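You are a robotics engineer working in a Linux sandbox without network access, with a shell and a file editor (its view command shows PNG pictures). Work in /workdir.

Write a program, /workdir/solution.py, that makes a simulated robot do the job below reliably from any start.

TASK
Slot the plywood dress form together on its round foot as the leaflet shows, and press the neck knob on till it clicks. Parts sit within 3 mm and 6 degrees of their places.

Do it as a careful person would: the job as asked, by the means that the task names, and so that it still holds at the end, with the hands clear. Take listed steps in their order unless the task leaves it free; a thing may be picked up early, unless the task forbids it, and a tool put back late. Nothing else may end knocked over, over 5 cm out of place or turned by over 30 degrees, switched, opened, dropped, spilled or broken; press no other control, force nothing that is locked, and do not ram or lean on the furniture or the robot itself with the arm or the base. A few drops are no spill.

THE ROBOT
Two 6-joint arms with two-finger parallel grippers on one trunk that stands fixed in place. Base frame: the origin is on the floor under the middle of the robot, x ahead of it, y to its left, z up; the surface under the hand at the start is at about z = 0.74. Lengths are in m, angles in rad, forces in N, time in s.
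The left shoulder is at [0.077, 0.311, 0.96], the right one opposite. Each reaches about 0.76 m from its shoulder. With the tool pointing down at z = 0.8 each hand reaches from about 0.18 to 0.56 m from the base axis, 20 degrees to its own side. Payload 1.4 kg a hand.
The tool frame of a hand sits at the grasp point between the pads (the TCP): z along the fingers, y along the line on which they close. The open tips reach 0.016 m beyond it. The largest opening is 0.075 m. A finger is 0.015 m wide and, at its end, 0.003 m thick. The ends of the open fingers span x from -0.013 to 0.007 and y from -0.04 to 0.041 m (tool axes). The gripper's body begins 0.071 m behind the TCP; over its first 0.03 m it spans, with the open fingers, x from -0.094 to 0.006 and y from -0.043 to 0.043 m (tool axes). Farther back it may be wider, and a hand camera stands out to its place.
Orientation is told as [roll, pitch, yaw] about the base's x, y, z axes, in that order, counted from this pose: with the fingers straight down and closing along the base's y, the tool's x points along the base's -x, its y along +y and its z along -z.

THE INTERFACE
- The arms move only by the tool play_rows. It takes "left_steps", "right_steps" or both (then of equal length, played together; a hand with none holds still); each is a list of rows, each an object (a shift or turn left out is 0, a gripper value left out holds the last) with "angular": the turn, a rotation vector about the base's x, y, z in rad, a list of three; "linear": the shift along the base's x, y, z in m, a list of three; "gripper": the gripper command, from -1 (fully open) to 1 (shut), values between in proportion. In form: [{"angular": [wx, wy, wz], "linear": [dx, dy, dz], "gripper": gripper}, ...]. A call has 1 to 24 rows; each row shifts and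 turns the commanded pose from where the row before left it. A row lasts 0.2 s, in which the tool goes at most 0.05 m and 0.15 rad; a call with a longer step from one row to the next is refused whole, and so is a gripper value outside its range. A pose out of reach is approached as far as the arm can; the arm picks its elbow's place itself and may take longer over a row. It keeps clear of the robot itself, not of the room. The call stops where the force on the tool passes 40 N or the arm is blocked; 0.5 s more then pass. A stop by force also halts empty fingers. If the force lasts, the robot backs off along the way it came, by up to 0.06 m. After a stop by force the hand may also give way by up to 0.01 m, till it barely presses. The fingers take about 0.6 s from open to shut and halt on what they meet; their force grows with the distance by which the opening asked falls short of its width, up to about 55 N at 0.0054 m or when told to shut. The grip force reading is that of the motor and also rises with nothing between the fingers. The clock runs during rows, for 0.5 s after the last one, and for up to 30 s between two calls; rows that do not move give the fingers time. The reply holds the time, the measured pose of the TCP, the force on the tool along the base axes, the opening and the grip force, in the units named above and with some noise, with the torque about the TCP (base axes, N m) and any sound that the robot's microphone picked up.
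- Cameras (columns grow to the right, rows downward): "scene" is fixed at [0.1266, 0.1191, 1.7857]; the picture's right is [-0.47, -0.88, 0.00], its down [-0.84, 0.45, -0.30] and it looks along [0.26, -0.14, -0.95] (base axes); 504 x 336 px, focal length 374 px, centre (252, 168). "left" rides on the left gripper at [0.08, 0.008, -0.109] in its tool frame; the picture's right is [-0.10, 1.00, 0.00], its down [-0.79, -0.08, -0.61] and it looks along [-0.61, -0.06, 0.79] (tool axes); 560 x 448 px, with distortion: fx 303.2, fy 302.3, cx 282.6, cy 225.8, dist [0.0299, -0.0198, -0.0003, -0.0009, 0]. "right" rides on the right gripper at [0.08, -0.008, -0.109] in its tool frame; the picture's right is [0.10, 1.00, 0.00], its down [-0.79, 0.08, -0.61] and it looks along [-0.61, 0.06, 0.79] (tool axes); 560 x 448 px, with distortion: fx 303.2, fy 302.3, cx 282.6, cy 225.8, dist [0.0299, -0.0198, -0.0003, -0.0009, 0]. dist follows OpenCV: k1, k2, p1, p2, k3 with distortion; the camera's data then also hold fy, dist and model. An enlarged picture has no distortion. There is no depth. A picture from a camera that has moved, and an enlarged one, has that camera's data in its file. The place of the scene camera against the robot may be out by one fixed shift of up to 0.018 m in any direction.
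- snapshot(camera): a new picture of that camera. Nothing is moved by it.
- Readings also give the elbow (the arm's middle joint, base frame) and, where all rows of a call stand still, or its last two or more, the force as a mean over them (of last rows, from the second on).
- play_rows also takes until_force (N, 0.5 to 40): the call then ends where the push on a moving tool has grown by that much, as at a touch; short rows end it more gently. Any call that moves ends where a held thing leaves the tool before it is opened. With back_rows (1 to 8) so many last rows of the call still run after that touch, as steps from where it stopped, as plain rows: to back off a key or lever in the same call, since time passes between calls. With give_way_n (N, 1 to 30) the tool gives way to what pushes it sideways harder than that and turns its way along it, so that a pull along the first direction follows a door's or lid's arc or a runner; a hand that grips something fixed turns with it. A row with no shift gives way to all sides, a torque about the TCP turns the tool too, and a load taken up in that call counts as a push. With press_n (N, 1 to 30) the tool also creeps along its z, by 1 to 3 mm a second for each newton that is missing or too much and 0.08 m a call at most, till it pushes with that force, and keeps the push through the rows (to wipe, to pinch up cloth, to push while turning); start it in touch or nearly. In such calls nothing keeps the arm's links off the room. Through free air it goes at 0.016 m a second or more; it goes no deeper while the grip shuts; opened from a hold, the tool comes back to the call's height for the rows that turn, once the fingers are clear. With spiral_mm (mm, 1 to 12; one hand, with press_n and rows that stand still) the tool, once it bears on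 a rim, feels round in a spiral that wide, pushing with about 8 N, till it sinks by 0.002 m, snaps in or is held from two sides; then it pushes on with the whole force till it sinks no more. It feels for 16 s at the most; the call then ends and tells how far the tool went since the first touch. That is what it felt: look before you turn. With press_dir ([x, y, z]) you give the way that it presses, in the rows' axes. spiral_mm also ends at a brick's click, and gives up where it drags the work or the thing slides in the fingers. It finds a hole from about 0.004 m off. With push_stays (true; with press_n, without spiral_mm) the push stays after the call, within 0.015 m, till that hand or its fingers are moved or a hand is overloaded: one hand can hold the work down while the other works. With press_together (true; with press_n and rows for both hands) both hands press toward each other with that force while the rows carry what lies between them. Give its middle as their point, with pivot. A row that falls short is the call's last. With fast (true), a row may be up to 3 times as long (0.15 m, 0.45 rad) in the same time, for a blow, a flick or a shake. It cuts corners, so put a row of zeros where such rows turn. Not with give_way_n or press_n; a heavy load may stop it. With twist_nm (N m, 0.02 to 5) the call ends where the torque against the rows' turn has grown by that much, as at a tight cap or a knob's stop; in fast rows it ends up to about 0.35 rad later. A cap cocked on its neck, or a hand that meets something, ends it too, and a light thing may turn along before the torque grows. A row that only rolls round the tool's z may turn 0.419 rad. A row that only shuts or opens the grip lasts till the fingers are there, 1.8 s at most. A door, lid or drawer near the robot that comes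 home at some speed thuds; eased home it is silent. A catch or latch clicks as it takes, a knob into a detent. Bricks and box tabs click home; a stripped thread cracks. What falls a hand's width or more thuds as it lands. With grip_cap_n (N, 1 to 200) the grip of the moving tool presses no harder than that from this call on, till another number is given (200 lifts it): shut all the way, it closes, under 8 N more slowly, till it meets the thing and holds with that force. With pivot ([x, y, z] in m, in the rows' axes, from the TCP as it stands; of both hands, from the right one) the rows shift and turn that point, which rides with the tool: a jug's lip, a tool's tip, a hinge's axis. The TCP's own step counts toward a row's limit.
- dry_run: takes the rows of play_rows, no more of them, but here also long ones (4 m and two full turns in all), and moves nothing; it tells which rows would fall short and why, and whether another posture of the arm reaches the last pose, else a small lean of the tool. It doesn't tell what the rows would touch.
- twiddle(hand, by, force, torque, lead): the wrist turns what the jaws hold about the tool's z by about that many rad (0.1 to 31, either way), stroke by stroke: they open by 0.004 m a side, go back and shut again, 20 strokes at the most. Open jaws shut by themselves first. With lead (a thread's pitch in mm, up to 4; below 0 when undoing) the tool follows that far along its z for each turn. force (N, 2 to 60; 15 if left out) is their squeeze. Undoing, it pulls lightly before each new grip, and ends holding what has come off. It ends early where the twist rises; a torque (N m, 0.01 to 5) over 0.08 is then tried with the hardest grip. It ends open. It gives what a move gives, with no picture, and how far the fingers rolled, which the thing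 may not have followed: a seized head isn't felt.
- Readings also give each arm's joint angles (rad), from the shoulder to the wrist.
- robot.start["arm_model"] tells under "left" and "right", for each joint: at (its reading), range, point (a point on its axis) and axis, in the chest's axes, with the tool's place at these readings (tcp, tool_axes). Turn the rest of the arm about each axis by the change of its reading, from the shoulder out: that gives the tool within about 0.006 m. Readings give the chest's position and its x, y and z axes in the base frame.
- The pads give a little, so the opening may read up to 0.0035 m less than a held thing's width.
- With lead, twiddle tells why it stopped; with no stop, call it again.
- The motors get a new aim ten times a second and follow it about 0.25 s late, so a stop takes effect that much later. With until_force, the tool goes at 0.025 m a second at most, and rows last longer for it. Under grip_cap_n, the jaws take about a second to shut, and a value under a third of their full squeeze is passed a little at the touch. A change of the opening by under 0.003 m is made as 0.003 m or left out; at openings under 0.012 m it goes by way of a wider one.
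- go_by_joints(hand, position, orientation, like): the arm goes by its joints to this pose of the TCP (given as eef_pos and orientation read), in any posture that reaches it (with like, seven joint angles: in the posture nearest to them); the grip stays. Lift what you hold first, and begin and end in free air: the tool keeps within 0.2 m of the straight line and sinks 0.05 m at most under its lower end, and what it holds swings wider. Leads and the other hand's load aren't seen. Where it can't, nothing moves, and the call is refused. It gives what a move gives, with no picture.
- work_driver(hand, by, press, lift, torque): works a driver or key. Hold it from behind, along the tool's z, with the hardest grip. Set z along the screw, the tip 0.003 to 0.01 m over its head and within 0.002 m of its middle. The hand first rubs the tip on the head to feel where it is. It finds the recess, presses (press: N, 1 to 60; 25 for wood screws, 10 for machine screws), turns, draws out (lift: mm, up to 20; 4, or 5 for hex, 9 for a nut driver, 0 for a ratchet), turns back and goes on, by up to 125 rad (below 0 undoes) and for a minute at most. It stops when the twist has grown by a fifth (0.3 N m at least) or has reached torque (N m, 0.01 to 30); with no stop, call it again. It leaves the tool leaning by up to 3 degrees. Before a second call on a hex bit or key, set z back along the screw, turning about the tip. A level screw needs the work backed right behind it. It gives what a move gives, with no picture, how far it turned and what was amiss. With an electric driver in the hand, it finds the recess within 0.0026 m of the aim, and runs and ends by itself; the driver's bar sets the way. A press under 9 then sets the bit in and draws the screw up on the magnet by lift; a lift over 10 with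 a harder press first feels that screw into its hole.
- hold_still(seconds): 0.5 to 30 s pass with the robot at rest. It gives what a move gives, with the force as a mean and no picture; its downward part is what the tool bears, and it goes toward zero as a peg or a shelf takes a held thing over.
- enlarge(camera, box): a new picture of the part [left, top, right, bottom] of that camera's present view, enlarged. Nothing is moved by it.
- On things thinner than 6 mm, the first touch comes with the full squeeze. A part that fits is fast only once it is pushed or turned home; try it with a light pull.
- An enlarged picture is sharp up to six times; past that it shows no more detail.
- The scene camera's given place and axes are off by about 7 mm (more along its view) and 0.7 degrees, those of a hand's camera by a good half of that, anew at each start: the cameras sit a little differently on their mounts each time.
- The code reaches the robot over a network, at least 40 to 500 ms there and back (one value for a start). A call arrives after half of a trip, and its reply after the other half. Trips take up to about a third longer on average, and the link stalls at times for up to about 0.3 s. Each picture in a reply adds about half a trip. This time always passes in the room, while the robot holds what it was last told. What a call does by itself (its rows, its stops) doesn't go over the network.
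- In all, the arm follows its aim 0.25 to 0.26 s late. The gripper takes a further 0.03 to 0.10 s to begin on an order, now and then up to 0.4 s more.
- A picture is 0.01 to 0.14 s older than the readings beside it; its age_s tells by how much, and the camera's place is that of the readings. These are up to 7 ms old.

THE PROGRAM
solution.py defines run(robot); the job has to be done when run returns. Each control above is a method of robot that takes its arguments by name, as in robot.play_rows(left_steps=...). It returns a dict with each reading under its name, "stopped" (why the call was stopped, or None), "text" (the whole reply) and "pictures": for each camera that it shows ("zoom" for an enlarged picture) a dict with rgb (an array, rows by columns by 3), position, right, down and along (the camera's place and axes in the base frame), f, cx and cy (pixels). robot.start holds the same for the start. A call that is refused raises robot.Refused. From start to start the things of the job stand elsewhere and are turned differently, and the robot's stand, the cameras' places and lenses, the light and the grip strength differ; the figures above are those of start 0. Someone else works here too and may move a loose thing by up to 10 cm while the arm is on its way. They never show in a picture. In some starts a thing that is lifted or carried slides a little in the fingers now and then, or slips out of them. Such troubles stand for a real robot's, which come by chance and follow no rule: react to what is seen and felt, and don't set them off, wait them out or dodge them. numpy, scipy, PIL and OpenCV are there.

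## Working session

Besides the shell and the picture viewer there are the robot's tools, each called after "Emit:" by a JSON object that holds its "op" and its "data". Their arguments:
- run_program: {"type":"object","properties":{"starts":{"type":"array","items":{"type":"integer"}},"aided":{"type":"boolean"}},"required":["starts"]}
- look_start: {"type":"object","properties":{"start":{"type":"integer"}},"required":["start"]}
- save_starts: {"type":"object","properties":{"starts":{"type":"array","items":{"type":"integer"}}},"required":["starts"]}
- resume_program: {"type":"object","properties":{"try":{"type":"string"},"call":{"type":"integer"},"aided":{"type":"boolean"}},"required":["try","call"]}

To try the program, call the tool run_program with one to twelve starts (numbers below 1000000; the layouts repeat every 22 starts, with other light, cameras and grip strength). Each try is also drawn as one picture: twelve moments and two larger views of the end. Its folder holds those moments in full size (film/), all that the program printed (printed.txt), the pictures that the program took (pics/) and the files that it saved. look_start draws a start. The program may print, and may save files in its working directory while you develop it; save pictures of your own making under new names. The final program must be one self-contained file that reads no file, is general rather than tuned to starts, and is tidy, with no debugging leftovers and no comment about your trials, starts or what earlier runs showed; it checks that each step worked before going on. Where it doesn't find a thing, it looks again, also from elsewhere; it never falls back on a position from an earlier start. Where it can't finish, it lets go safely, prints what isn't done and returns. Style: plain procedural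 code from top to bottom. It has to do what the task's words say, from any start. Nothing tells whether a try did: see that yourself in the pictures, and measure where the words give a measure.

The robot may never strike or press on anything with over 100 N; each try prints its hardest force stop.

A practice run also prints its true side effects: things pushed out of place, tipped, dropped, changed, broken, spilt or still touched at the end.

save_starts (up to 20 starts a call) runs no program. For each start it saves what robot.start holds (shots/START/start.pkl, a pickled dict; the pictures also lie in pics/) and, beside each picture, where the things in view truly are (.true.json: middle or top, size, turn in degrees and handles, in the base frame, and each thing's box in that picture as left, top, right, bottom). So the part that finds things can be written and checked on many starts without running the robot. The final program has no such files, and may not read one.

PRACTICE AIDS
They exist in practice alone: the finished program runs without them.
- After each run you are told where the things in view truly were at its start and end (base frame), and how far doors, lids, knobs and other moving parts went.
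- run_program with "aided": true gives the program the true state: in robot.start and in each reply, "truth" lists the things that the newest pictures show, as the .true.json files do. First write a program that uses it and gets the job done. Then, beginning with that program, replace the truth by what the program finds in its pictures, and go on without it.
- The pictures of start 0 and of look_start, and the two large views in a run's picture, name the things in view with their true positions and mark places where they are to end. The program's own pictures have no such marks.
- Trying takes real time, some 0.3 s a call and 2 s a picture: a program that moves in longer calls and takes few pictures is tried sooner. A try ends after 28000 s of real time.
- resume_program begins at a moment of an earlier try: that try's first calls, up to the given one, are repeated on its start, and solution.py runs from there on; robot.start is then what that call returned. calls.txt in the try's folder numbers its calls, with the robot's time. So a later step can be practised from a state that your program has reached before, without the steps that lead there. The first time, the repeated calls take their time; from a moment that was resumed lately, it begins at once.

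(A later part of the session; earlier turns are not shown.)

```bash
cd /workdir/dev; ls; wc -l src/*.py hooks.py; cat build.sh; ls /workdir; ls /workdir/runs 2>/dev/null | tail
```

```text
ba.py
base.py
build.sh
c1.py
cal0.pkl
cal5.pkl
cal8.pkl
core.py
ed.py
est0.py
f1.py
f2.py
f3.py
f4.py
g1.py
g2.py
g3.py
geo.py
h1.py
h2.py
h3.py
h4.py
h5.py
h6.py
hooks.py
hue.py
k0.py
kin.py
kinlib.py
lead.py
lg.sh
mont.py
o0.txt
o1.py
o5.txt
o8.txt
off.py
ov0.py
p5.pkl
rect0.py
shapes0.py
show.py
src
src_019
t1.py
t2.py
t3.py
t4.py
t5.py
t6.py
t7.py
t8.py
t9.py
w5.pkl
yaws.py
   94 src/a_geometry.py
  144 src/b_shapes.py
  106 src/c_arm.py
  167 src/d_world.py
  292 src/e_vision.py
  235 src/f_motion.py
  217 src/g_finding.py
  146 src/h_grips.py
  191 src/i_handling.py
  171 src/j_task.py
   97 hooks.py
 1860 total
#!/bin/bash
# build.sh [test file | final]
cd /workdir/dev
cat src/*.py > core.py
if [ "$1" = final ]; then cp core.py ../solution.py; else cat core.py hooks.py $1 > ../solution.py; fi
python3 -c "import ast;ast.parse(open('/workdir/solution.py').read())"
dev
pics
runs
shots
solution.py
start0
019_start3
019_start7
020_start13
021_start0
022_start13
022_start4
022_start5
022_start6
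022_start7
022_start8
```

```bash
cd /workdir/dev; cat src/a_geometry.py src/b_shapes.py src/c_arm.py
```

```text
"""Slot the plywood dress form together on its foot and press the neck knob on.

Every part is known by its outline. One Kalman filter holds the poses of the parts together with the
errors of both arms and cameras; each picture is matched against the outlines and fed into it.
One hand carries a part while the camera of the other watches the joint.
Poses are 4 x 4 matrices in metres; outlines, spreads and angles are written in mm and degrees.
"""
from itertools import islice

import cv2
import numpy as np
from scipy.spatial import ConvexHull
from scipy.spatial.transform import Rotation

MM = 0.001
X, Y, Z = np.eye(3)
RANDOM = np.random.default_rng(0)


class Setback(Exception):
    """A step went wrong in a way that calls for a fresh look and another go."""


# ---------------------------------------------------------------- geometry

def unit(v):
    return v / np.maximum(np.linalg.norm(v, axis=-1, keepdims=True), 1e-12)


def spin(vector):
    return cv2.Rodrigues(np.asarray(vector, float))[0]


def turn(axis, degrees):
    return spin(np.radians(degrees) * axis)


def pose(axes=np.eye(3), place=(0, 0, 0)):
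    T = np.eye(4)
    T[:3, :3], T[:3, 3] = axes, place
    return T


def inverse(T):
    return pose(T[:3, :3].T, -T[:3, :3].T @ T[:3, 3])


def apply(T, points):
    return np.asarray(points) @ T[:3, :3].T + T[:3, 3]


def shifted(T, step):
    return pose(T[:3, :3], T[:3, 3] + step)


def swivel(centre, degrees):
    """The move that turns things about an upright line."""
    return pose(place=centre) @ pose(turn(Z, degrees)) @ pose(place=-centre)


def from_twist(twist):
    return pose(spin(twist[:3]), twist[3:])


def to_twist(T):
    return np.r_[Rotation.from_matrix(T[:3, :3]).as_rotvec(), T[:3, 3]]


def adjoint(T):
    A = np.zeros((6, 6))
    A[:3, :3] = A[3:, 3:] = T[:3, :3]
    A[3:, :3] = np.cross(T[:3, 3], T[:3, :3].T).T
    return A


def apart(A, B):
    """The distance between two poses in mm and in degrees."""
    twist = to_twist(inverse(A) @ B)
    return np.linalg.norm(twist[3:]) / MM, np.degrees(np.linalg.norm(twist[:3]))


def heading_of(direction):
    return np.degrees(np.arctan2(direction[1], direction[0]))


def wrapped(degrees, period=360):
    return (degrees + period / 2) % period - period / 2


def variances(spread):
    """The covariance of a twist whose spread is given as three angles and three lengths."""
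    return np.diag(np.r_[np.radians(spread[:3]), np.multiply(spread[3:], MM)] ** 2)


# ---------------------------------------------------------------- shapes

UPRIGHT = np.array([X, Z, -Y]).T


def circle(radius, count=96):
    angles = np.arange(count) * 2 * np.pi / count
    return np.c_[np.cos(angles), np.sin(angles)] * np.reshape(radius, (-1, 1))


def slab(loops, low, high, axes=np.eye(3)):
    """A solid cut from sheet, with a signed distance map of its outline."""
    corner = loops[0].min(0) - 12
    size = loops[0].max(0) + 12 - corner
    cell = max(0.25, size.max() / 600)
    mask = np.zeros((size[::-1] / cell).astype(int) + 1, np.uint8)
    cv2.fillPoly(mask, [np.round((loop - corner) / cell * 16).astype(np.int32) for loop in loops], 1, shift=4)
    field = cv2.distanceTransform(1 - mask, cv2.DIST_L2, 5) - cv2.distanceTransform(mask, cv2.DIST_L2, 5)
    return dict(axes=axes, field=field * cell * MM, corner=corner * MM, cell=cell * MM,
                low=np.r_[loops[0].min(0), low] * MM, high=np.r_[loops[0].max(0), high] * MM)


def outline_distance(solid, points):
    index = (points[..., :2] - solid['corner']) / solid['cell']
    inside = np.clip(np.round(index).astype(int), 0, np.array(solid['field'].shape[::-1]) - 1)
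    beyond = np.linalg.norm(np.trunc(index - inside), axis=-1) * solid['cell']
    return solid['field'][inside[..., 1], inside[..., 0]] + beyond


def solid_distance(solid, points):
    points = points @ solid['axes']
    sideways = outline_distance(solid, points)
    through = np.maximum(solid['low'][2] - points[..., 2], points[..., 2] - solid['high'][2])
    return np.hypot(np.maximum(sideways, 0), np.maximum(through, 0)) + np.minimum(np.maximum(sideways, through), 0)


def rim(loop, height, side, step, axes=np.eye(3)):
    """Edge samples round a face that looks along side * z: point, tangent, both normals, is it a crease."""
    rows = []
    for a, b in zip(loop, np.roll(loop, -1, 0)):
        t, count = unit(b - a), int(np.linalg.norm(b - a) / step + 0.65)
        for k in range(count):
            point = np.r_[a + (b - a) * (k + 0.5) / count, height] * MM
            rows.append(np.r_[axes @ point, axes @ [*t, 0], axes @ [0, 0, side], axes @ [t[1], -t[0], 0], 1])
    return np.array(rows)


def face(solid, side, step):
    """Points well inside one face of a slab, each with its normal."""
    grid = np.mgrid[tuple(slice(solid['low'][i], solid['high'][i], step * MM) for i in (0, 1))].reshape(2, -1).T
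    grid = grid[outline_distance(solid, grid) < -2 * MM]
    points = np.c_[grid, np.full(len(grid), solid['high' if side > 0 else 'low'][2])]
    return np.c_[points @ solid['axes'].T, np.tile(solid['axes'][:, 2] * side, (len(grid), 1))]


def sheet_shape(loops, low, high, colour, axes=np.eye(3), step=1.6):
    solid = slab(loops, low, high, axes)
    edges = [rim(loop, height, side, step, axes) for loop in loops for height, side in ((low, -1), (high, 1))]
    return dict(solids=[solid], edges=np.concatenate(edges), colour=colour,
                skin=np.r_[face(solid, 1, 2.5 * step), face(solid, -1, 2.5 * step)])


def panel_shape(colour, one_side, other_side=None):
    outline = np.r_[one_side, np.array(other_side or one_side)[::-1] * [-1, 1]]
    return sheet_shape([outline], -2, 2, colour, UPRIGHT)


def hoop_shape(colour, outer, inner):
    crests = np.cos(np.pi * wrapped(np.arange(144), 6) / 6)
    return sheet_shape([circle(outer - 1.3 * (1 - crests), 144), circle(inner, 60)[::-1]], 0, 4, colour, step=2.4)


def foot_shape():
    arm = np.array([(2.45, 2.45), (22.8, 2.45), (22.8, -2.45)])
    cross = np.concatenate([arm @ turn(Z, 90 * k)[:2, :2] for k in range(4)])
    top, bottom = slab([circle(58), cross], -14, 0), slab([circle(59)], -22, -14)
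    edges = np.r_[rim(circle(58), 0, 1, 3), rim(cross, 0, 1, 1.6), rim(circle(59), -22, -1, 3)]
    return dict(solids=[top, bottom], edges=edges, skin=face(top, 1, 8), colour='orange')


def knob_shape():
    profile = np.array([(8.7, 10), (8.7, 0), (13, 0), (13, 18), (12, 20.7), (5.1, 27), (0, 27)]) * MM
    along = unit(np.diff(profile, axis=0))
    normals = np.c_[along[:, 1], 0 * along[:, 0], -along[:, 0]]
    corners, along = np.insert(profile, 1, 0, axis=1), np.insert(along, 1, 0, axis=1)
    half, edges, skin = turn(Z, 5), [], []
    for R in (turn(Z, angle) for angle in range(0, 360, 10)):
        for i in range(1, 6):
            edges.append(np.r_[R @ corners[i], R @ Y, R @ normals[i - 1], R @ normals[i], i in (1, 2, 5)])
        for i, count in ((1, 1), (2, 9), (3, 1), (4, 4)):
            for k in range(count):
                point, normal = R @ (corners[i] + (corners[i + 1] - corners[i]) * (k + 0.5) / count), R @ normals[i]
                edges.append(np.r_[point, R @ along[i], half @ normal, half.T @ normal, 0])
                skin.append(np.r_[point, normal])
    solids = [slab([circle(13)], 0, 18), slab([circle(9)], 17, 23), slab([circle(5)], 22, 27)]
    return dict(solids=solids, edges=np.array(edges), skin=np.array(skin[::2]), colour='orange')


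def slot_below(depth):
    return [(2.2, depth), (2.2, 1.5), (3.7, 0)]


def slot_above(top, floor):
    return [(3.7, top), (2.2, top - 1.5), (2.2, floor)]


SKIRT = [(21, 0), (22, 1), (22, 12), (53, 12), (50, 28), (41.4, 28), (41.4, 32.5), (38.6, 54), (30.4, 54),
         (30.4, 58.5), (27.6, 78), (19.4, 78), (19.4, 83), (13, 102)]
SHOULDER = [(13, 0), (12.6, 12), (13.6, 23), (21.1, 44.5), (22.1, 56), (27, 64), (25, 70), (8, 77.5), (8, 86.3),
            (6.3, 88)]
NECK = [(12, 44), (12, 52), (8, 52), (8, 62.3), (6.3, 64)]
BOARD = np.array([(-125, -140), (125, -140), (125, 140), (-125, 140)], float)
SHAPES = {
    'foot': foot_shape(),
    'short skirt': panel_shape('tan', SKIRT + slot_above(102, 57)),
    'tall skirt': panel_shape('tan', slot_below(57) + SKIRT + [(13, 126)] + slot_above(126, 114)),
    'large hoop': hoop_shape('teal', 54, 42),
    'middle hoop': hoop_shape('yellow', 43, 31),
    'small hoop': hoop_shape('white', 32, 20),
    'wide bodice': panel_shape('pink', slot_below(12) + SHOULDER + slot_above(88, 48)),
    'narrow bodice': panel_shape('pink', slot_below(24) + [(13, 0), (15, 10), (22, 20), (23, 26), (18.5, 35)] + NECK,
                                 slot_below(24) + [(13, 0), (14.5, 18), (16, 32)] + NECK),
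    'knob': knob_shape(),
    'panel board': sheet_shape([BOARD], -8, 0, 'white', step=7),
}
SHAPES['hoop board'] = SHAPES['panel board']
PANELS = ('short skirt', 'tall skirt', 'wide bodice', 'narrow bodice')
HOOPS = ('large hoop', 'middle hoop', 'small hoop')
BOARDS = {'panel board': PANELS, 'hoop board': HOOPS}
# Hues as the logarithms of red over green and of green over blue, then the tolerance of each.
HUES = {'orange': (0.33, 0.35, 0.15, 0.17), 'tan': (0.2, 0.31, 0.12, 0.16), 'pink': (0.42, -0.08, 0.19, 0.16),
        'teal': (-0.27, -0.07, 0.19, 0.16), 'yellow': (0.23, 0.74, 0.16, 0.36), 'white': (0.03, 0.04, 0.13, 0.16)}
TABLE = 0.74


def middle_of(name):
    points = SHAPES[name]['edges'][:, :3]
    return (points.min(0) + points.max(0)) / 2


def radius_of(name):
    return np.linalg.norm(SHAPES[name]['edges'][:, :3] - middle_of(name), axis=1).max()


# ---------------------------------------------------------------- arms and grippers

HANDS = {'left': 1, 'right': -1}
DOWN = np.diag([-1.0, 1, -1])
FLANGE = np.array([[0, 0, 1.0], [0, 1, 0], [-1, 0, 0]])
LOWEST = np.array([-2.583, -1.536, 0.035, -1.536, 0.035, -2.059])
HIGHEST = np.array([3.019, 2.059, 3.054, 1.536, 3.107, 2.059])
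STRAIGHT = np.array([0, 0, np.pi / 2, 0, np.pi / 2, 0])
MASSES = np.array([0, 0, 1.15, 0.75, 0.6, 0, 0.75])
YIELD = np.array([0, 0.0006, 0.0008, 0.006, 0.01, 0])
STIFFNESS = np.array([80, 80, 80, 10, 10, 10])
WIDEST = 0.075
PAD = np.array([1.5, 0, 6.5]) * MM
# Cross-sections of a finger in the tool's frame: z, far x, near x, inner and outer y from the pad.
FINGER = np.array([(12.5, -4.8, 7.1, 0, 2.6), (-13.8, -28, 7.1, 1, 7.2), (-45, -61, 7.4, 2.5, 20),
                   (-58, -94, 7.5, 3, 25), (-70, -94, 7.5, 4, 25)])
PALM = np.array([(x, y, z) for x in (-94, 7) for y in (-45, 45) for z in (-70, -105)]) * MM
# The camera, its stalk, the housing and the wrist as balls: x, y, z, radius.
BALLS = np.array([(88, 0, -120, 30), (40, 0, -135, 22), (-44, 0, -115, 42), (-44, 0, -170, 85)]) * MM


def shoulder(hand):
    return np.array([0.06, 0.3 * HANDS[hand], 0.96])


def tool_axes(heading, pitch):
    """Fingers that lean forward from straight down by the pitch and close across the heading."""
    return turn(Z, heading) @ turn(Y, -pitch) @ DOWN


def arm_chain(hand, joints):
    """A point and the axis of each joint, and the tool's pose."""
    side = HANDS[hand]
    links = ((shoulder(hand), -side * Z), ((0.02, 0, 0), Y), ((0, 0, 0.264), Y), ((0.245, 0, 0.06), Y),
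             ((0.074, 0, 0), side * Z), ((0, 0, 0), -side * X))
    R, point, points, axes = np.eye(3), np.zeros(3), [], []
    for (offset, axis), angle in zip(links, joints - STRAIGHT):
        point = point + R @ offset
        points.append(point)
        axes.append(R @ axis)
        R = R @ spin(axis * angle)
    return np.array(points), np.array(axes), pose(R @ FLANGE, point + R @ [0.1663, 0, -0.044])


def arm_joints(hand, T):
    """The joint angles for a tool pose, and how far it lies inside the arm's reach."""
    side = HANDS[hand]
    wrist = apply(T, [-0.044, 0, -0.1663]) - shoulder(hand)
    swing = np.arctan2(wrist[1], wrist[0])
    R = spin(-swing * Z) @ T[:3, :3] @ FLANGE.T
    pitch, yaw = np.arctan2(-R[2, 0], R[0, 0]), np.arcsin(np.clip(R[1, 0], -1, 1))
    rest = (spin(pitch * Y) @ spin(yaw * Z)).T @ R
    out, up = np.hypot(*wrist[:2]) - 0.02 - 0.074 * np.cos(pitch), wrist[2] + 0.074 * np.sin(pitch)
    upper, fore = 0.264, np.hypot(0.245, 0.06)
    bend = np.arccos(np.clip((out ** 2 + up ** 2 - upper ** 2 - fore ** 2) / (2 * upper * fore), -1, 1))
    lift = np.arctan2(out, up) - np.arctan2(fore * np.sin(bend), upper + fore * np.cos(bend))
    elbow = bend + np.arctan2(0.06, 0.245)
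    joints = STRAIGHT + [-side * swing, lift, elbow - np.pi / 2, pitch - lift - elbow + np.pi / 2, side * yaw,
                         -side * np.arctan2(rest[2, 1], rest[1, 1])]
    return joints, upper + fore - np.hypot(out, up)


def gravity_torques(hand, joints):
    points, axes, T = arm_chain(hand, joints)
    arms = np.r_[points, [apply(T, [-0.03, 0, -0.1])]] - points[:, None]
    torques = arms[..., 0] * axes[:, None, 1] - arms[..., 1] * axes[:, None, 0]
    return 9.81 * np.triu(torques * MASSES, 1).sum(1)


def pressing(hand, joints):
    """The change of the joints' aims that makes the pads press straight down with one newton more."""
    points, axes, T = arm_chain(hand, joints)
    return (np.cross(Z, apply(T, PAD) - points) * axes).sum(1) * (1 / STIFFNESS + YIELD)


def finger_corners(sections, side, opening):
    return np.array([(x, side * (y + opening / 2 / MM), z) for z, far, near, inner, outer in sections
                     for x in (far, near) for y in (inner, outer)]) * MM


def finger_edges(opening):
    """Samples of the edges that outline the fingers in the hand's own camera."""
    lines = (((7.1, 0.3, 12.5), (7.1, 2.5, 12.5), 3), ((7.1, 2.5, 12.5), (7, 7.2, -13.8), 16),
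             ((7, 7.2, -13.8), (7.5, 24.2, -55.7), 24), ((-4.8, -0.6, 11.7), (-50.8, 2.2, -39.2), 24))
    rows = []
    for side in (1, -1):
        for a, b, count in lines:
            a, b = ((np.array(end) * MM + Y * opening / 2) * [1, side, 1] for end in (a, b))
            rows += [np.r_[a + (b - a) * t, unit(b - a)] for t in np.linspace(0, 1, count + 4)[2:-2]]
    return np.array(rows)


def gripper_hulls(opening):
    corners = [finger_corners(part, side, opening) for side in (1, -1) for part in (FINGER[:2], FINGER[1:3], FINGER[2:])]
    return [ConvexHull(points).equations for points in corners + [PALM]]


def gripper_balls(opening):
    """Balls that cover the hand: x, y, z, radius."""
    sections = np.array([np.interp(np.arange(-12.5, 70, 3.3), -FINGER[:, 0], column) for column in FINGER.T]).T
    fingers = np.concatenate([np.linspace(far, near, min(int((near - far)[0, 0] / 0.0035) + 2, 9)).reshape(-1, 3)
                              for side in (1, -1) for far, near in finger_corners(sections, side, opening).reshape(-1, 2, 2, 3)])
    palm = [(x, y, -78, 8) for x in np.linspace(-86, -1, 9) for y in np.linspace(-37, 37, 8)]
    return np.r_[np.c_[fingers, 0.15 * np.maximum(-0.04 - fingers[:, 0], 0)], np.array(palm) * MM, BALLS]
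```

```bash
cd /workdir/dev; cat src/d_world.py src/e_vision.py
```

```text
# ---------------------------------------------------------------- the filter

ARM_SPREADS = {'base': (0.5, 0.8, 0.5, 6, 6, 6), 'camera': (0.4, 0.4, 0.4, 5, 5, 5)}
JOINT_SPREAD = np.radians([0.9, 0.6, 0.6, 2.2, 2.2, 2.2])
WOBBLE = (0.2, 0.2, 0.2, 0.8, 0.8, 0.8)
NAMES = ['scene', *SHAPES, *HANDS] + [f'{hand} {part}' for hand in HANDS for part in ('base', 'joints', 'sag', 'camera')]
SLOTS = {name: slice(6 * k, 6 * k + 6) for k, name in enumerate(NAMES)}
SIZE = 6 * len(NAMES)


def picture_pose(picture):
    axes = np.array([picture[key] for key in ('right', 'down', 'along')]).T
    return pose(Rotation.from_matrix(axes).as_matrix(), picture['position'])


def read_pose(reply, hand):
    return pose(Rotation.from_euler('xyz', reply[hand + '_orientation']).as_matrix() @ DOWN, reply[hand + '_eef_pos'])


def new_world(robot):
    """All that is known: the filter's state and covariance, and what each thing rests on or in."""
    world = dict(robot=robot, x=np.zeros(SIZE), P=np.zeros((SIZE, SIZE)), local={}, parent={}, reply=robot.start,
                 told={}, aim={}, mount={}, lens={}, racked=set(), last_seen={}, seated=[], turned=0, clicked=False,
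                 setbacks=[])
    put(world, 'scene', picture_pose(robot.start['pictures']['scene']), None, variances((0.7, 0.7, 0.7, 12, 12, 12)))
    for hand in HANDS:
        world['told'][hand] = world['aim'][hand] = read_pose(robot.start, hand)
        world['mount'][hand] = inverse(world['told'][hand]) @ picture_pose(robot.start['pictures'][hand])
        put(world, hand + ' base', pose(place=shoulder(hand)), None, variances(ARM_SPREADS['base']))
        put(world, hand + ' joints', None, None, np.diag(JOINT_SPREAD ** 2))
        put(world, hand + ' sag', None, None, np.diag((0.8 * YIELD) ** 2))
        put(world, hand, np.eye(4), None, variances(WOBBLE))
        put(world, hand + ' camera', world['mount'][hand], hand, variances(ARM_SPREADS['camera']))
    return world


def put(world, name, local, parent, covariance):
    slot = SLOTS[name]
    world['local'][name], world['parent'][name] = local, parent
    world['x'][slot] = world['P'][slot] = world['P'][:, slot] = 0
    world['P'][slot, slot] = covariance


def things(world):
    return [name for name in SHAPES if name in world['local']]


def held_by(world, hand):
    return next((name for name in things(world) if world['parent'][name] == hand), None)


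def joint_errors(world, hand, torques):
    return world['x'][SLOTS[hand + ' joints']] + (YIELD + world['x'][SLOTS[hand + ' sag']]) * torques


def base_error(world, hand):
    return where(world, hand + ' base') @ pose(place=-shoulder(hand))


def true_tool(world, hand, joints):
    """Where the tool truly is at these joint readings."""
    bent = joints + joint_errors(world, hand, gravity_torques(hand, joints))
    return base_error(world, hand) @ arm_chain(hand, bent)[2] @ from_twist(world['x'][SLOTS[hand]])


def frame(world, name):
    """The pose of a body in the base frame, and how its twist there depends on the state."""
    T, J = np.eye(4), np.zeros((6, SIZE))
    if name in HANDS:
        joints = arm_joints(name, world['told'][name])[0]
        torques = gravity_torques(name, joints)
        points, axes, T = arm_chain(name, joints + joint_errors(world, name, torques))
        T, J = base_error(world, name) @ T, frame(world, name + ' base')[1]
        screws = adjoint(base_error(world, name)) @ np.c_[axes, np.cross(points, axes)].T
        J[:, SLOTS[name + ' joints']], J[:, SLOTS[name + ' sag']] = screws, screws * torques
    elif world['parent'][name]:
        T, J = frame(world, world['parent'][name])
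    T = T @ world['local'][name] @ from_twist(world['x'][SLOTS[name]])
    J[:, SLOTS[name]] += adjoint(T)
    return T, J


def where(world, name):
    return frame(world, name)[0]


def middle(world, name):
    return apply(where(world, name), middle_of(name))


def relative(world, base, name):
    """The pose of a body seen from another, and how its own twist depends on the state."""
    (A, Ja), (B, Jb) = frame(world, base), frame(world, name)
    return inverse(A) @ B, adjoint(inverse(B)) @ (Jb - Ja)


def attach(world, name, parent):
    """From now on the thing moves with this parent, or with nothing."""
    T, J = frame(world, name)
    T, D = relative(world, parent, name) if parent else (T, adjoint(inverse(T)) @ J)
    F = np.eye(SIZE)
    F[SLOTS[name]] = D
    world['local'][name], world['parent'][name], world['P'] = T, parent, F @ world['P'] @ F.T
    world['x'][SLOTS[name]] = 0


def about(T, centre, spread):
    """The covariance of a body's own twist when it stirs about a point, in the base frame's axes."""
    A = adjoint(inverse(T) @ pose(place=centre))
    return A @ variances(spread) @ A.T


def loosen(world, name, spread):
    T = where(world, name)
    world['P'][SLOTS[name], SLOTS[name]] += about(T, T[:3, 3], spread)


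def unrest(world, name):
    """How a thing may have stirred unseen, for one unit of doubt."""
    Q, parent, T = np.zeros((SIZE, SIZE)), world['parent'][name], where(world, name)
    if parent in HANDS:
        own = about(T, where(world, parent)[:3, 3], (1, 1, 1, 0.7, 0.7, 0.7))
    elif parent:
        Q, own = unrest(world, parent), about(T, T[:3, 3], (0.5, 0.5, 0.5, 0.3, 0.3, 0.8))
    else:
        lean = 0.05 if name == 'foot' else 0.7
        own = about(T, T[:3, 3], (lean, lean, 1.2, 1, 1, lean / 2))
    Q[SLOTS[name], SLOTS[name]] += own + variances((0, 0, 2.5 * (name in HOOPS), 0, 0, 0))
    return Q


def absorb(world, camera, name, seen, noise):
    """Take in a measured pose of a body in a camera's frame."""
    start, P = world['x'], world['P']
    for _ in range(3):
        T, D = relative(world, camera, name)
        S = D @ P @ D.T + noise
        gain = np.linalg.solve(S, D @ P).T
        world['x'] = start + gain @ (to_twist(inverse(T) @ seen) + D @ (world['x'] - start))
    P = P - gain @ S @ gain.T
    world['P'] = (P + P.T) / 2
    for thing in things(world):
        world['local'][thing] = world['local'][thing] @ from_twist(world['x'][SLOTS[thing]])
        world['x'][SLOTS[thing]] = 0


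def note_tool(world, hand, told):
    """Take in a new reading of a tool; what its model does not explain fades as it travels."""
    distance, angle = apart(world['told'][hand], told)
    keep, slot = np.exp(-(distance + 3 * angle + 1 + 4 * (distance > 0.3)) / 150), SLOTS[hand]
    world['told'][hand] = told
    world['x'][slot] *= keep
    world['P'][slot] *= keep
    world['P'][:, slot] *= keep
    world['P'][slot, slot] += (1 - keep ** 2) * variances(WOBBLE)
    slot = SLOTS[hand + ' joints']
    world['P'][slot, slot] += (1 - keep ** 2) * np.diag((0.015 * JOINT_SPREAD) ** 2)


def joints_for(world, hand, T):
    """The joint readings at which the tool truly has this pose, and the margin left to the arm's limits."""
    T = inverse(base_error(world, hand)) @ T @ inverse(from_twist(world['x'][SLOTS[hand]]))
    joints, slack = arm_joints(hand, T)
    joints = joints - joint_errors(world, hand, gravity_torques(hand, joints))
    return joints, min(slack, 0.1 * np.minimum(joints - LOWEST, HIGHEST - joints).min())


# ---------------------------------------------------------------- vision

RAIL = 0.013
TONES = np.array([(1 / 3, 1.5, 0), (1 / 3, -1.5, 1.2), (1 / 3, 0, -1.2)], np.float32)


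def sample(image, pixels):
    pixels = pixels.astype(np.float32)
    return cv2.remap(image, pixels[..., 0], pixels[..., 1], cv2.INTER_LINEAR)


def white_of(picture):
    """The hue that white has in a camera, from the brightest unclipped pixels of a wide picture."""
    rgb = picture['rgb'].reshape(-1, 3)
    levels = np.log(rgb[rgb.max(1) < 252] + 4.0)
    hues = -np.diff(levels[levels.sum(1) > np.percentile(levels.sum(1), 88)], axis=1)
    return np.clip(np.median(hues, axis=0), (-0.08, 0), (0.1, 0.17))


def make_view(picture, camera, white):
    """A picture without distortion, with its hues, its gradients and the distances from its edges."""
    rgb, f = picture['rgb'], picture['f']
    if 'dist' in picture:
        lens = np.array([[f, 0, picture['cx']], [0, picture['fy'], picture['cy']], [0, 0, 1]])
        maps = cv2.initUndistortRectifyMap(lens, picture['dist'], None, lens * [1, f / lens[1, 1], 1],
                                           rgb.shape[1::-1], cv2.CV_32F)
        rgb = cv2.remap(rgb, *maps, cv2.INTER_CUBIC, borderMode=cv2.BORDER_REPLICATE)
    levels = np.log(cv2.GaussianBlur(rgb.astype(np.float32), (0, 0), 1.2) + 4)
    hues = -np.diff(levels, axis=2) - white * np.clip((255 - rgb.max(2, keepdims=True)) / 10, 0, 1)
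    smooth = cv2.GaussianBlur(rgb.astype(np.float32), (0, 0), 0.9)
    brightest = cv2.GaussianBlur(cv2.dilate(smooth, np.ones((9, 9))), (0, 0), 2) + 15
    gx, gy = (cv2.Sobel(smooth, cv2.CV_32F, *order, scale=1 / 7) / brightest @ TONES for order in ((1, 0), (0, 1)))
    xx, xy, yy = (gx * gx).sum(2), (gx * gy).sum(2), (gy * gy).sum(2)
    angle, strength = 0.5 * np.arctan2(2 * xy, xx - yy), np.sqrt(xx + yy)
    grid, across = np.dstack(np.indices(angle.shape)[::-1]), np.dstack([np.cos(angle), np.sin(angle)])
    ridge = (strength > 0.02) & (strength >= sample(strength, grid + across)) & (strength > sample(strength, grid - across))
    lines = [ridge & (np.abs(wrapped(np.degrees(angle) - 15 * k, 180)) < 17) for k in range(12)]
    distances = [cv2.distanceTransform((~line).astype(np.uint8), cv2.DIST_L2, 3) for line in lines]
    return dict(camera=camera, rgb=rgb, f=f, centre=np.array([picture['cx'], picture['cy']]) - 0.5, gx=gx, gy=gy,
                size=np.array(rgb.shape[1::-1]), hues=hues, light=levels.mean(2), distances=np.minimum(distances, 99))


def likeness(view, colour):
    """For each pixel, from 0 to 1, how well it has that colour."""
    if colour not in view:
        off = (((view['hues'] - HUES[colour][:2]) / HUES[colour][2:]) ** 2).sum(2)
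        darkest = np.percentile(view['light'], 95) - 0.9 if colour == 'white' else 3.0
        view[colour] = (np.clip(4 * (view['light'] - darkest), 0, 1) / (1 + off ** 3)).astype(np.float32)
    return view[colour]


def project(view, points):
    return points[..., :2] / np.maximum(points[..., 2:], 0.01) * view['f'] + view['centre']


def in_picture(view, points, border=4):
    pixels = project(view, points)
    return (points[..., 2] > 0.03) & (pixels > border).all(-1) & (pixels < view['size'] - 1 - border).all(-1)


def look_up(image, pixels, *layer):
    pixels = np.round(pixels).astype(int)
    return image[(*layer, np.clip(pixels[..., 1], 0, image.shape[-2] - 1), np.clip(pixels[..., 0], 0, image.shape[-1] - 1))]


def edge_normals(T, edges, shifts=0):
    """The unit normals of edge samples in the picture, and the nearest of the twelve directions."""
    points, tangents = apply(T, edges[:, :3]) + shifts, edges[:, 3:6] @ T[:3, :3].T
    along = tangents[:, :2] * points[..., 2:] - points[..., :2] * tangents[:, 2:]
    normals = unit(along[..., ::-1] * [-1, 1])
    return normals, np.round(heading_of(normals.T).T / 15).astype(int) % 12


def nearness(view, points, directions, blur):
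    """For rows of edge points, from 0 to 1, how near they lie to edges of the picture that run their way."""
    near = 1 / (1 + (look_up(view['distances'], project(view, points), directions) / blur) ** 2)
    return np.where(in_picture(view, points, 0), near, 0.15).mean(-1)


def behind_slab(solid, points, eye, margin):
    points = points @ solid['axes']
    rays = eye @ solid['axes'] - points + 1e-9
    a, b = (solid['low'] - margin - points) / rays, (solid['high'] + margin - points) / rays
    enter, leave = np.maximum(np.minimum(a, b).max(1), 0), np.minimum(np.maximum(a, b).min(1), 1)
    hidden = enter < leave
    t = enter[hidden, None] + (leave - enter)[hidden, None] * np.linspace(0, 1, 14)
    passed = points[hidden, None] + t[..., None] * rays[hidden, None]
    hidden[hidden] = (outline_distance(solid, passed) < margin - 0.2 * MM).any(1)
    return hidden


def behind_hull(planes, points, eye, margin):
    slopes = (eye - points) @ planes[:, :3].T + 1e-9
    t = (margin - points @ planes[:, :3].T - planes[:, 3]) / slopes
    return np.where(slopes < 0, t, 0).max(1) < np.where(slopes > 0, t, 1).min(1)


def screens(world, camera, name):
    """All that may hide a thing from a camera: a test, its shape, and the camera's pose in its frame."""
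    eye = where(world, camera)
    found = [(behind_slab, solid, inverse(where(world, other)) @ eye) for other in things(world)
             if other != name and other not in BOARDS for solid in SHAPES[other]['solids']]
    return found + [(behind_hull, hull, inverse(where(world, hand)) @ eye) for hand in HANDS
                    for hull in gripper_hulls(world['reply'][hand + '_opening'])]


def in_sight(view, points, others):
    """Which of these points in the camera's frame lie in the picture and behind none of the screens."""
    shown = in_picture(view, points)
    for test, shape, eye in others:
        shown[shown] = ~test(shape, apply(eye, points[shown]), eye[:3, 3], 0.7 * MM)
    return shown


def facing(name, T, racked):
    """The edge and skin samples of a thing that look toward the camera."""
    edges, skin, eye = SHAPES[name]['edges'], SHAPES[name]['skin'], inverse(T)[:3, 3]
    rays = unit(eye - edges[:, :3])
    one, other = (rays * edges[:, 6:9]).sum(1) > 0, (rays * edges[:, 9:12]).sum(1) > 0
    edges = edges[((one != other) | one & (edges[:, 12] > 0)) & (np.abs((rays * edges[:, 3:6]).sum(1)) < 0.97)]
    skin = skin[(unit(eye - skin[:, :3]) * skin[:, 3:]).sum(1) > 0.25]
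    lowest = RAIL if racked else -1
    return edges[edges[:, 2] > lowest], skin[skin[:, 2] > lowest]


def visible(view, name, T, racked, others):
    """The edge and skin samples that a view shows of a thing at this pose, and their share of the edges."""
    edges, skin = facing(name, T, racked)
    points = np.r_[edges[:, :3] + 0.4 * MM * (edges[:, 6:9] + edges[:, 9:12]), skin[:, :3] + 0.4 * MM * skin[:, 3:]]
    shown = np.ones(len(points), bool)
    for solid in SHAPES[name]['solids']:
        shown &= ~behind_slab(solid, points, inverse(T)[:3, 3], 0)
    whole = shown[:len(edges)].sum()
    shown[shown] = in_sight(view, apply(T, points[shown]), others)
    return edges[shown[:len(edges)]], skin[shown[len(edges):]], shown[:len(edges)].sum() / max(whole, 1)


def thinned(rows, count):
    return rows[np.linspace(0, len(rows) - 1, min(len(rows), count)).astype(int)]


def best_twist(view, edges, T, covariance):
    """Draw poses from the covariance and breed the one whose edges lie best on those of the picture."""
    edges = thinned(edges, 150)
    directions, root = edge_normals(T, edges)[1], np.linalg.cholesky(covariance + 1e-12 * np.eye(6))

    def placed(draws):
        twists = draws @ root.T
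        axes = T[:3, :3] @ Rotation.from_rotvec(twists[:, :3]).as_matrix()
        return (edges[:, :3] @ axes.transpose(0, 2, 1) + apply(T, twists[:, 3:])[:, None]).astype(np.float32)

    def scores(draws, blur):
        return nearness(view, placed(draws), directions, blur) - 0.004 * (draws ** 2).sum(1)

    motion = 20 * (project(view, placed(0.05 * np.eye(6))) - project(view, placed(np.zeros((1, 6))))).reshape(6, -1)
    power, modes = np.linalg.eigh(motion @ motion.T / len(edges))
    pixels = np.sqrt(np.maximum(power, 1e-9))
    blur = max(1.5, pixels.max() / 7)
    draws = RANDOM.normal(size=(2000, 6)) @ (modes * np.minimum(1.2, pixels / blur / 2)).T
    draws[0] = 0
    draws = draws[np.r_[0, np.argsort(-scores(draws, blur))[:19]]]
    while True:
        for _ in range(2):
            steps = RANDOM.normal(size=(len(draws), 30, 6)) @ (modes * np.minimum(0.5, 0.5 * blur / pixels)).T
            steps[:, 0] = 0
            brood = draws[:, None] + steps
            marks = scores(brood.reshape(-1, 6), blur).reshape(len(draws), -1)
            draws, marks = brood[np.arange(len(draws)), marks.argmax(1)], marks.max(1)
        if blur <= 1.5:
            return root @ draws[marks.argmax()]
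        draws, blur = draws[np.argsort(-marks)[:max(6, len(draws) * 2 // 3)]], max(1.5, 0.6 * blur)


def edge_offsets(view, pixels, normals, blur):
    """How far along its normal the picture's edge lies from each sample, and how sure that is."""
    steps = np.arange(-int(2.5 * blur) - 2, int(2.5 * blur) + 3)
    places = pixels[:, None] + normals[:, None] * steps[:, None]
    gx, gy = sample(view['gx'], places), sample(view['gy'], places)
    nx, ny = normals[:, 0, None, None], normals[:, 1, None, None]
    across, along = np.linalg.norm(gx * nx + gy * ny, axis=2), np.linalg.norm(gy * nx - gx * ny, axis=2)
    before, peak, after = across[:, :-2], across[:, 1:-1], across[:, 2:]
    clean = np.maximum(peak - 1.5 * along[:, 1:-1] - 0.006, 0) * (peak > before) * (peak >= after)
    offsets = steps[1:-1] + np.clip(0.5 * (before - after) / np.minimum(before - 2 * peak + after, -1e-9), -1, 1)
    weights = clean / (clean + 0.025) * np.exp(-0.5 * (offsets / blur) ** 2)
    total = weights.sum(1)
    return (weights * offsets).sum(1) / (total + 1e-9), total / (total + 0.15)


def fit_edges(view, edges, T, twist, covariance):
    """Settle the edges on the picture's: the pose, its covariance and the share of edges borne out."""
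    prior = np.linalg.inv(covariance + 1e-12 * np.eye(6))
    finest = max(0.8, 0.22 * MM * view['f'] / apply(T, edges[:, :3].mean(0))[2])
    for blur in finest * np.array([2.5, 2, 1.5, 1.2, 1, 1, 1]):
        seen = T @ from_twist(twist)
        points, normals = apply(seen, edges[:, :3]), edge_normals(seen, edges)[0]
        slopes = np.c_[normals, -(normals * points[:, :2]).sum(1) / points[:, 2]] * view['f'] / points[:, 2:]
        slopes = slopes @ seen[:3, :3]
        H = np.c_[np.cross(edges[:, :3], slopes), slopes]
        offsets, sure = edge_offsets(view, project(view, points), normals, blur)
        weighed = H.T * sure / (1.5 * finest) ** 2
        twist = twist + np.linalg.solve(weighed @ H + prior, weighed @ offsets - prior @ twist)
    centre = edges[:, :3].mean(0)
    depth = np.r_[0, 0, 0, inverse(seen)[:3, 3] - centre] * 0.2 * MM / np.linalg.norm(edges[:, :3].std(0))
    noise = np.linalg.inv(weighed @ H + prior / 25) + np.outer(depth, depth) + about(np.eye(4), centre, (0.2, 0.2, 0.2, 0.1, 0.1, 0.1))
    return T @ from_twist(twist), noise, np.mean(sure > 0.5)


def measure(view, name, T, covariance, racked, others):
    """Match a thing in a view near this pose: how much of it shows, and how well its edges and colour are borne out."""
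    edges = visible(view, name, T, racked, others)[0]
    if len(edges) < 25:
        return dict(support=0, colour=0, share=0)
    twist = best_twist(view, edges, T, covariance)
    edges, skin, share = visible(view, name, T @ from_twist(twist), racked, others)
    if len(edges) < 25:
        return dict(support=0, colour=0, share=0)
    seen, noise, support = fit_edges(view, edges, T, twist, covariance)
    hues = look_up(likeness(view, SHAPES[name]['colour']), project(view, apply(seen, skin[:, :3])))
    colour = (hues.sum() + 3) / (len(hues) + 3)
    noise = noise + variances((0.4, 0.4, 0.3, 1.5, 1.5, 1.5)) * (name in BOARDS)
    return dict(pose=seen, noise=noise, share=share, skin=len(skin), colour=colour,
                support=support / (0.87 if name in HOOPS else 1))


def take_in(world, camera, name, match):
    """Take in a match unless it is too surprising; only a plain one may show that the thing has stirred."""
    Q, (T, D) = unrest(world, name), relative(world, camera, name)
    for hand in set(HANDS) & {world['parent'][camera]} - {world['parent'][name]}:
        Q[SLOTS[hand], SLOTS[hand]] += variances(WOBBLE) / 2
    surprise = to_twist(inverse(T) @ match['pose'])
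    plain = match['share'] > 0.4 and match['support'] > 0.7 and match['colour'] > 0.2
    for stir in (0.07, 0.3, 1, 3, 10)[:5 if plain else 2]:
        P = world['P'] + stir ** 2 * Q
        if surprise @ np.linalg.solve(D @ P @ D.T + match['noise'], surprise) < 16:
            world['P'] = P
            absorb(world, camera, name, match['pose'], match['noise'])
            return True
    return False


def observe(world, view, name, doubts=(0.7, 3)):
    """Measure a known thing in a view, searching ever wider, and take it in; true if it was seen."""
    camera, Q, matches = view['camera'], unrest(world, name), []
    (T, D), others = relative(world, camera, name), screens(world, camera, name)
    for doubt in doubts:
        matches.append(measure(view, name, T, D @ (world['P'] + doubt ** 2 * Q) @ D.T, name in world['racked'], others))
        if matches[-1]['support'] > 0.84 or not matches[-1]['share']:
            break
    return any(match['support'] > 0.62 and take_in(world, camera, name, match)
               for match in sorted(matches, key=lambda match: -match['support']))


def calibrate_camera(world, hand, picture):
    """Find where the camera sits on its hand from the outline of the open fingers."""
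    view, edges = make_view(picture, hand + ' camera', 0), finger_edges(WIDEST)
    T, D = relative(world, view['camera'], hand)
    covariance = D @ world['P'] @ D.T
    seen, noise, support = fit_edges(view, edges, T, best_twist(view, edges, T, 2 * covariance), covariance)
    if support > 0.6:
        absorb(world, view['camera'], hand, seen, noise)
    return support > 0.6


def star(spot, radius):
    return spot + radius * np.r_[np.eye(3), -np.eye(3)]


def take_view(world, source, points):
    """A picture from the scene camera or a hand's, enlarged so that these points fill it."""
    lens, camera = world['lens'][source], source + ' camera' * (source in HANDS)
    size = lens['size']
    pixels = np.clip(project(lens, apply(inverse(where(world, camera)), points)), 0, size)
    span = size * np.clip((np.ptp(pixels, axis=0) / size).max(), 1 / 4.5, 1)
    corner = np.clip((pixels.min(0) + pixels.max(0) - span) / 2, 0, size - span)
    if span[0] > 0.9 * size[0]:
        picture = world['robot'].snapshot(camera=source)['pictures'][source]
    else:
        picture = world['robot'].enlarge(camera=source, box=[*corner.tolist(), *(corner + span).tolist()])['pictures']['zoom']
    return make_view(picture, camera, lens['white'])


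def look(world, hand, names, also=(), above=0):
    """Take one picture of what these things show above a height; returns those seen in it."""
    points = np.concatenate([apply(where(world, name), thinned(SHAPES[name]['edges'], 40)[:, :3]) for name in names])
    points[:, 2] = np.maximum(points[:, 2], above)
    D = relative(world, hand + ' camera', names[0])[1]
    border = 0.009 + 2.5 * np.sqrt(np.trace((D @ world['P'] @ D.T)[3:, 3:]) / 3)
    view = take_view(world, hand, np.concatenate([star(point, border) for point in points]))
    seen = {name for name in names if observe(world, view, name, (0.7, 3, 9))}
    return seen | {name for name in also if name in things(world) and name not in names and observe(world, view, name)}
```

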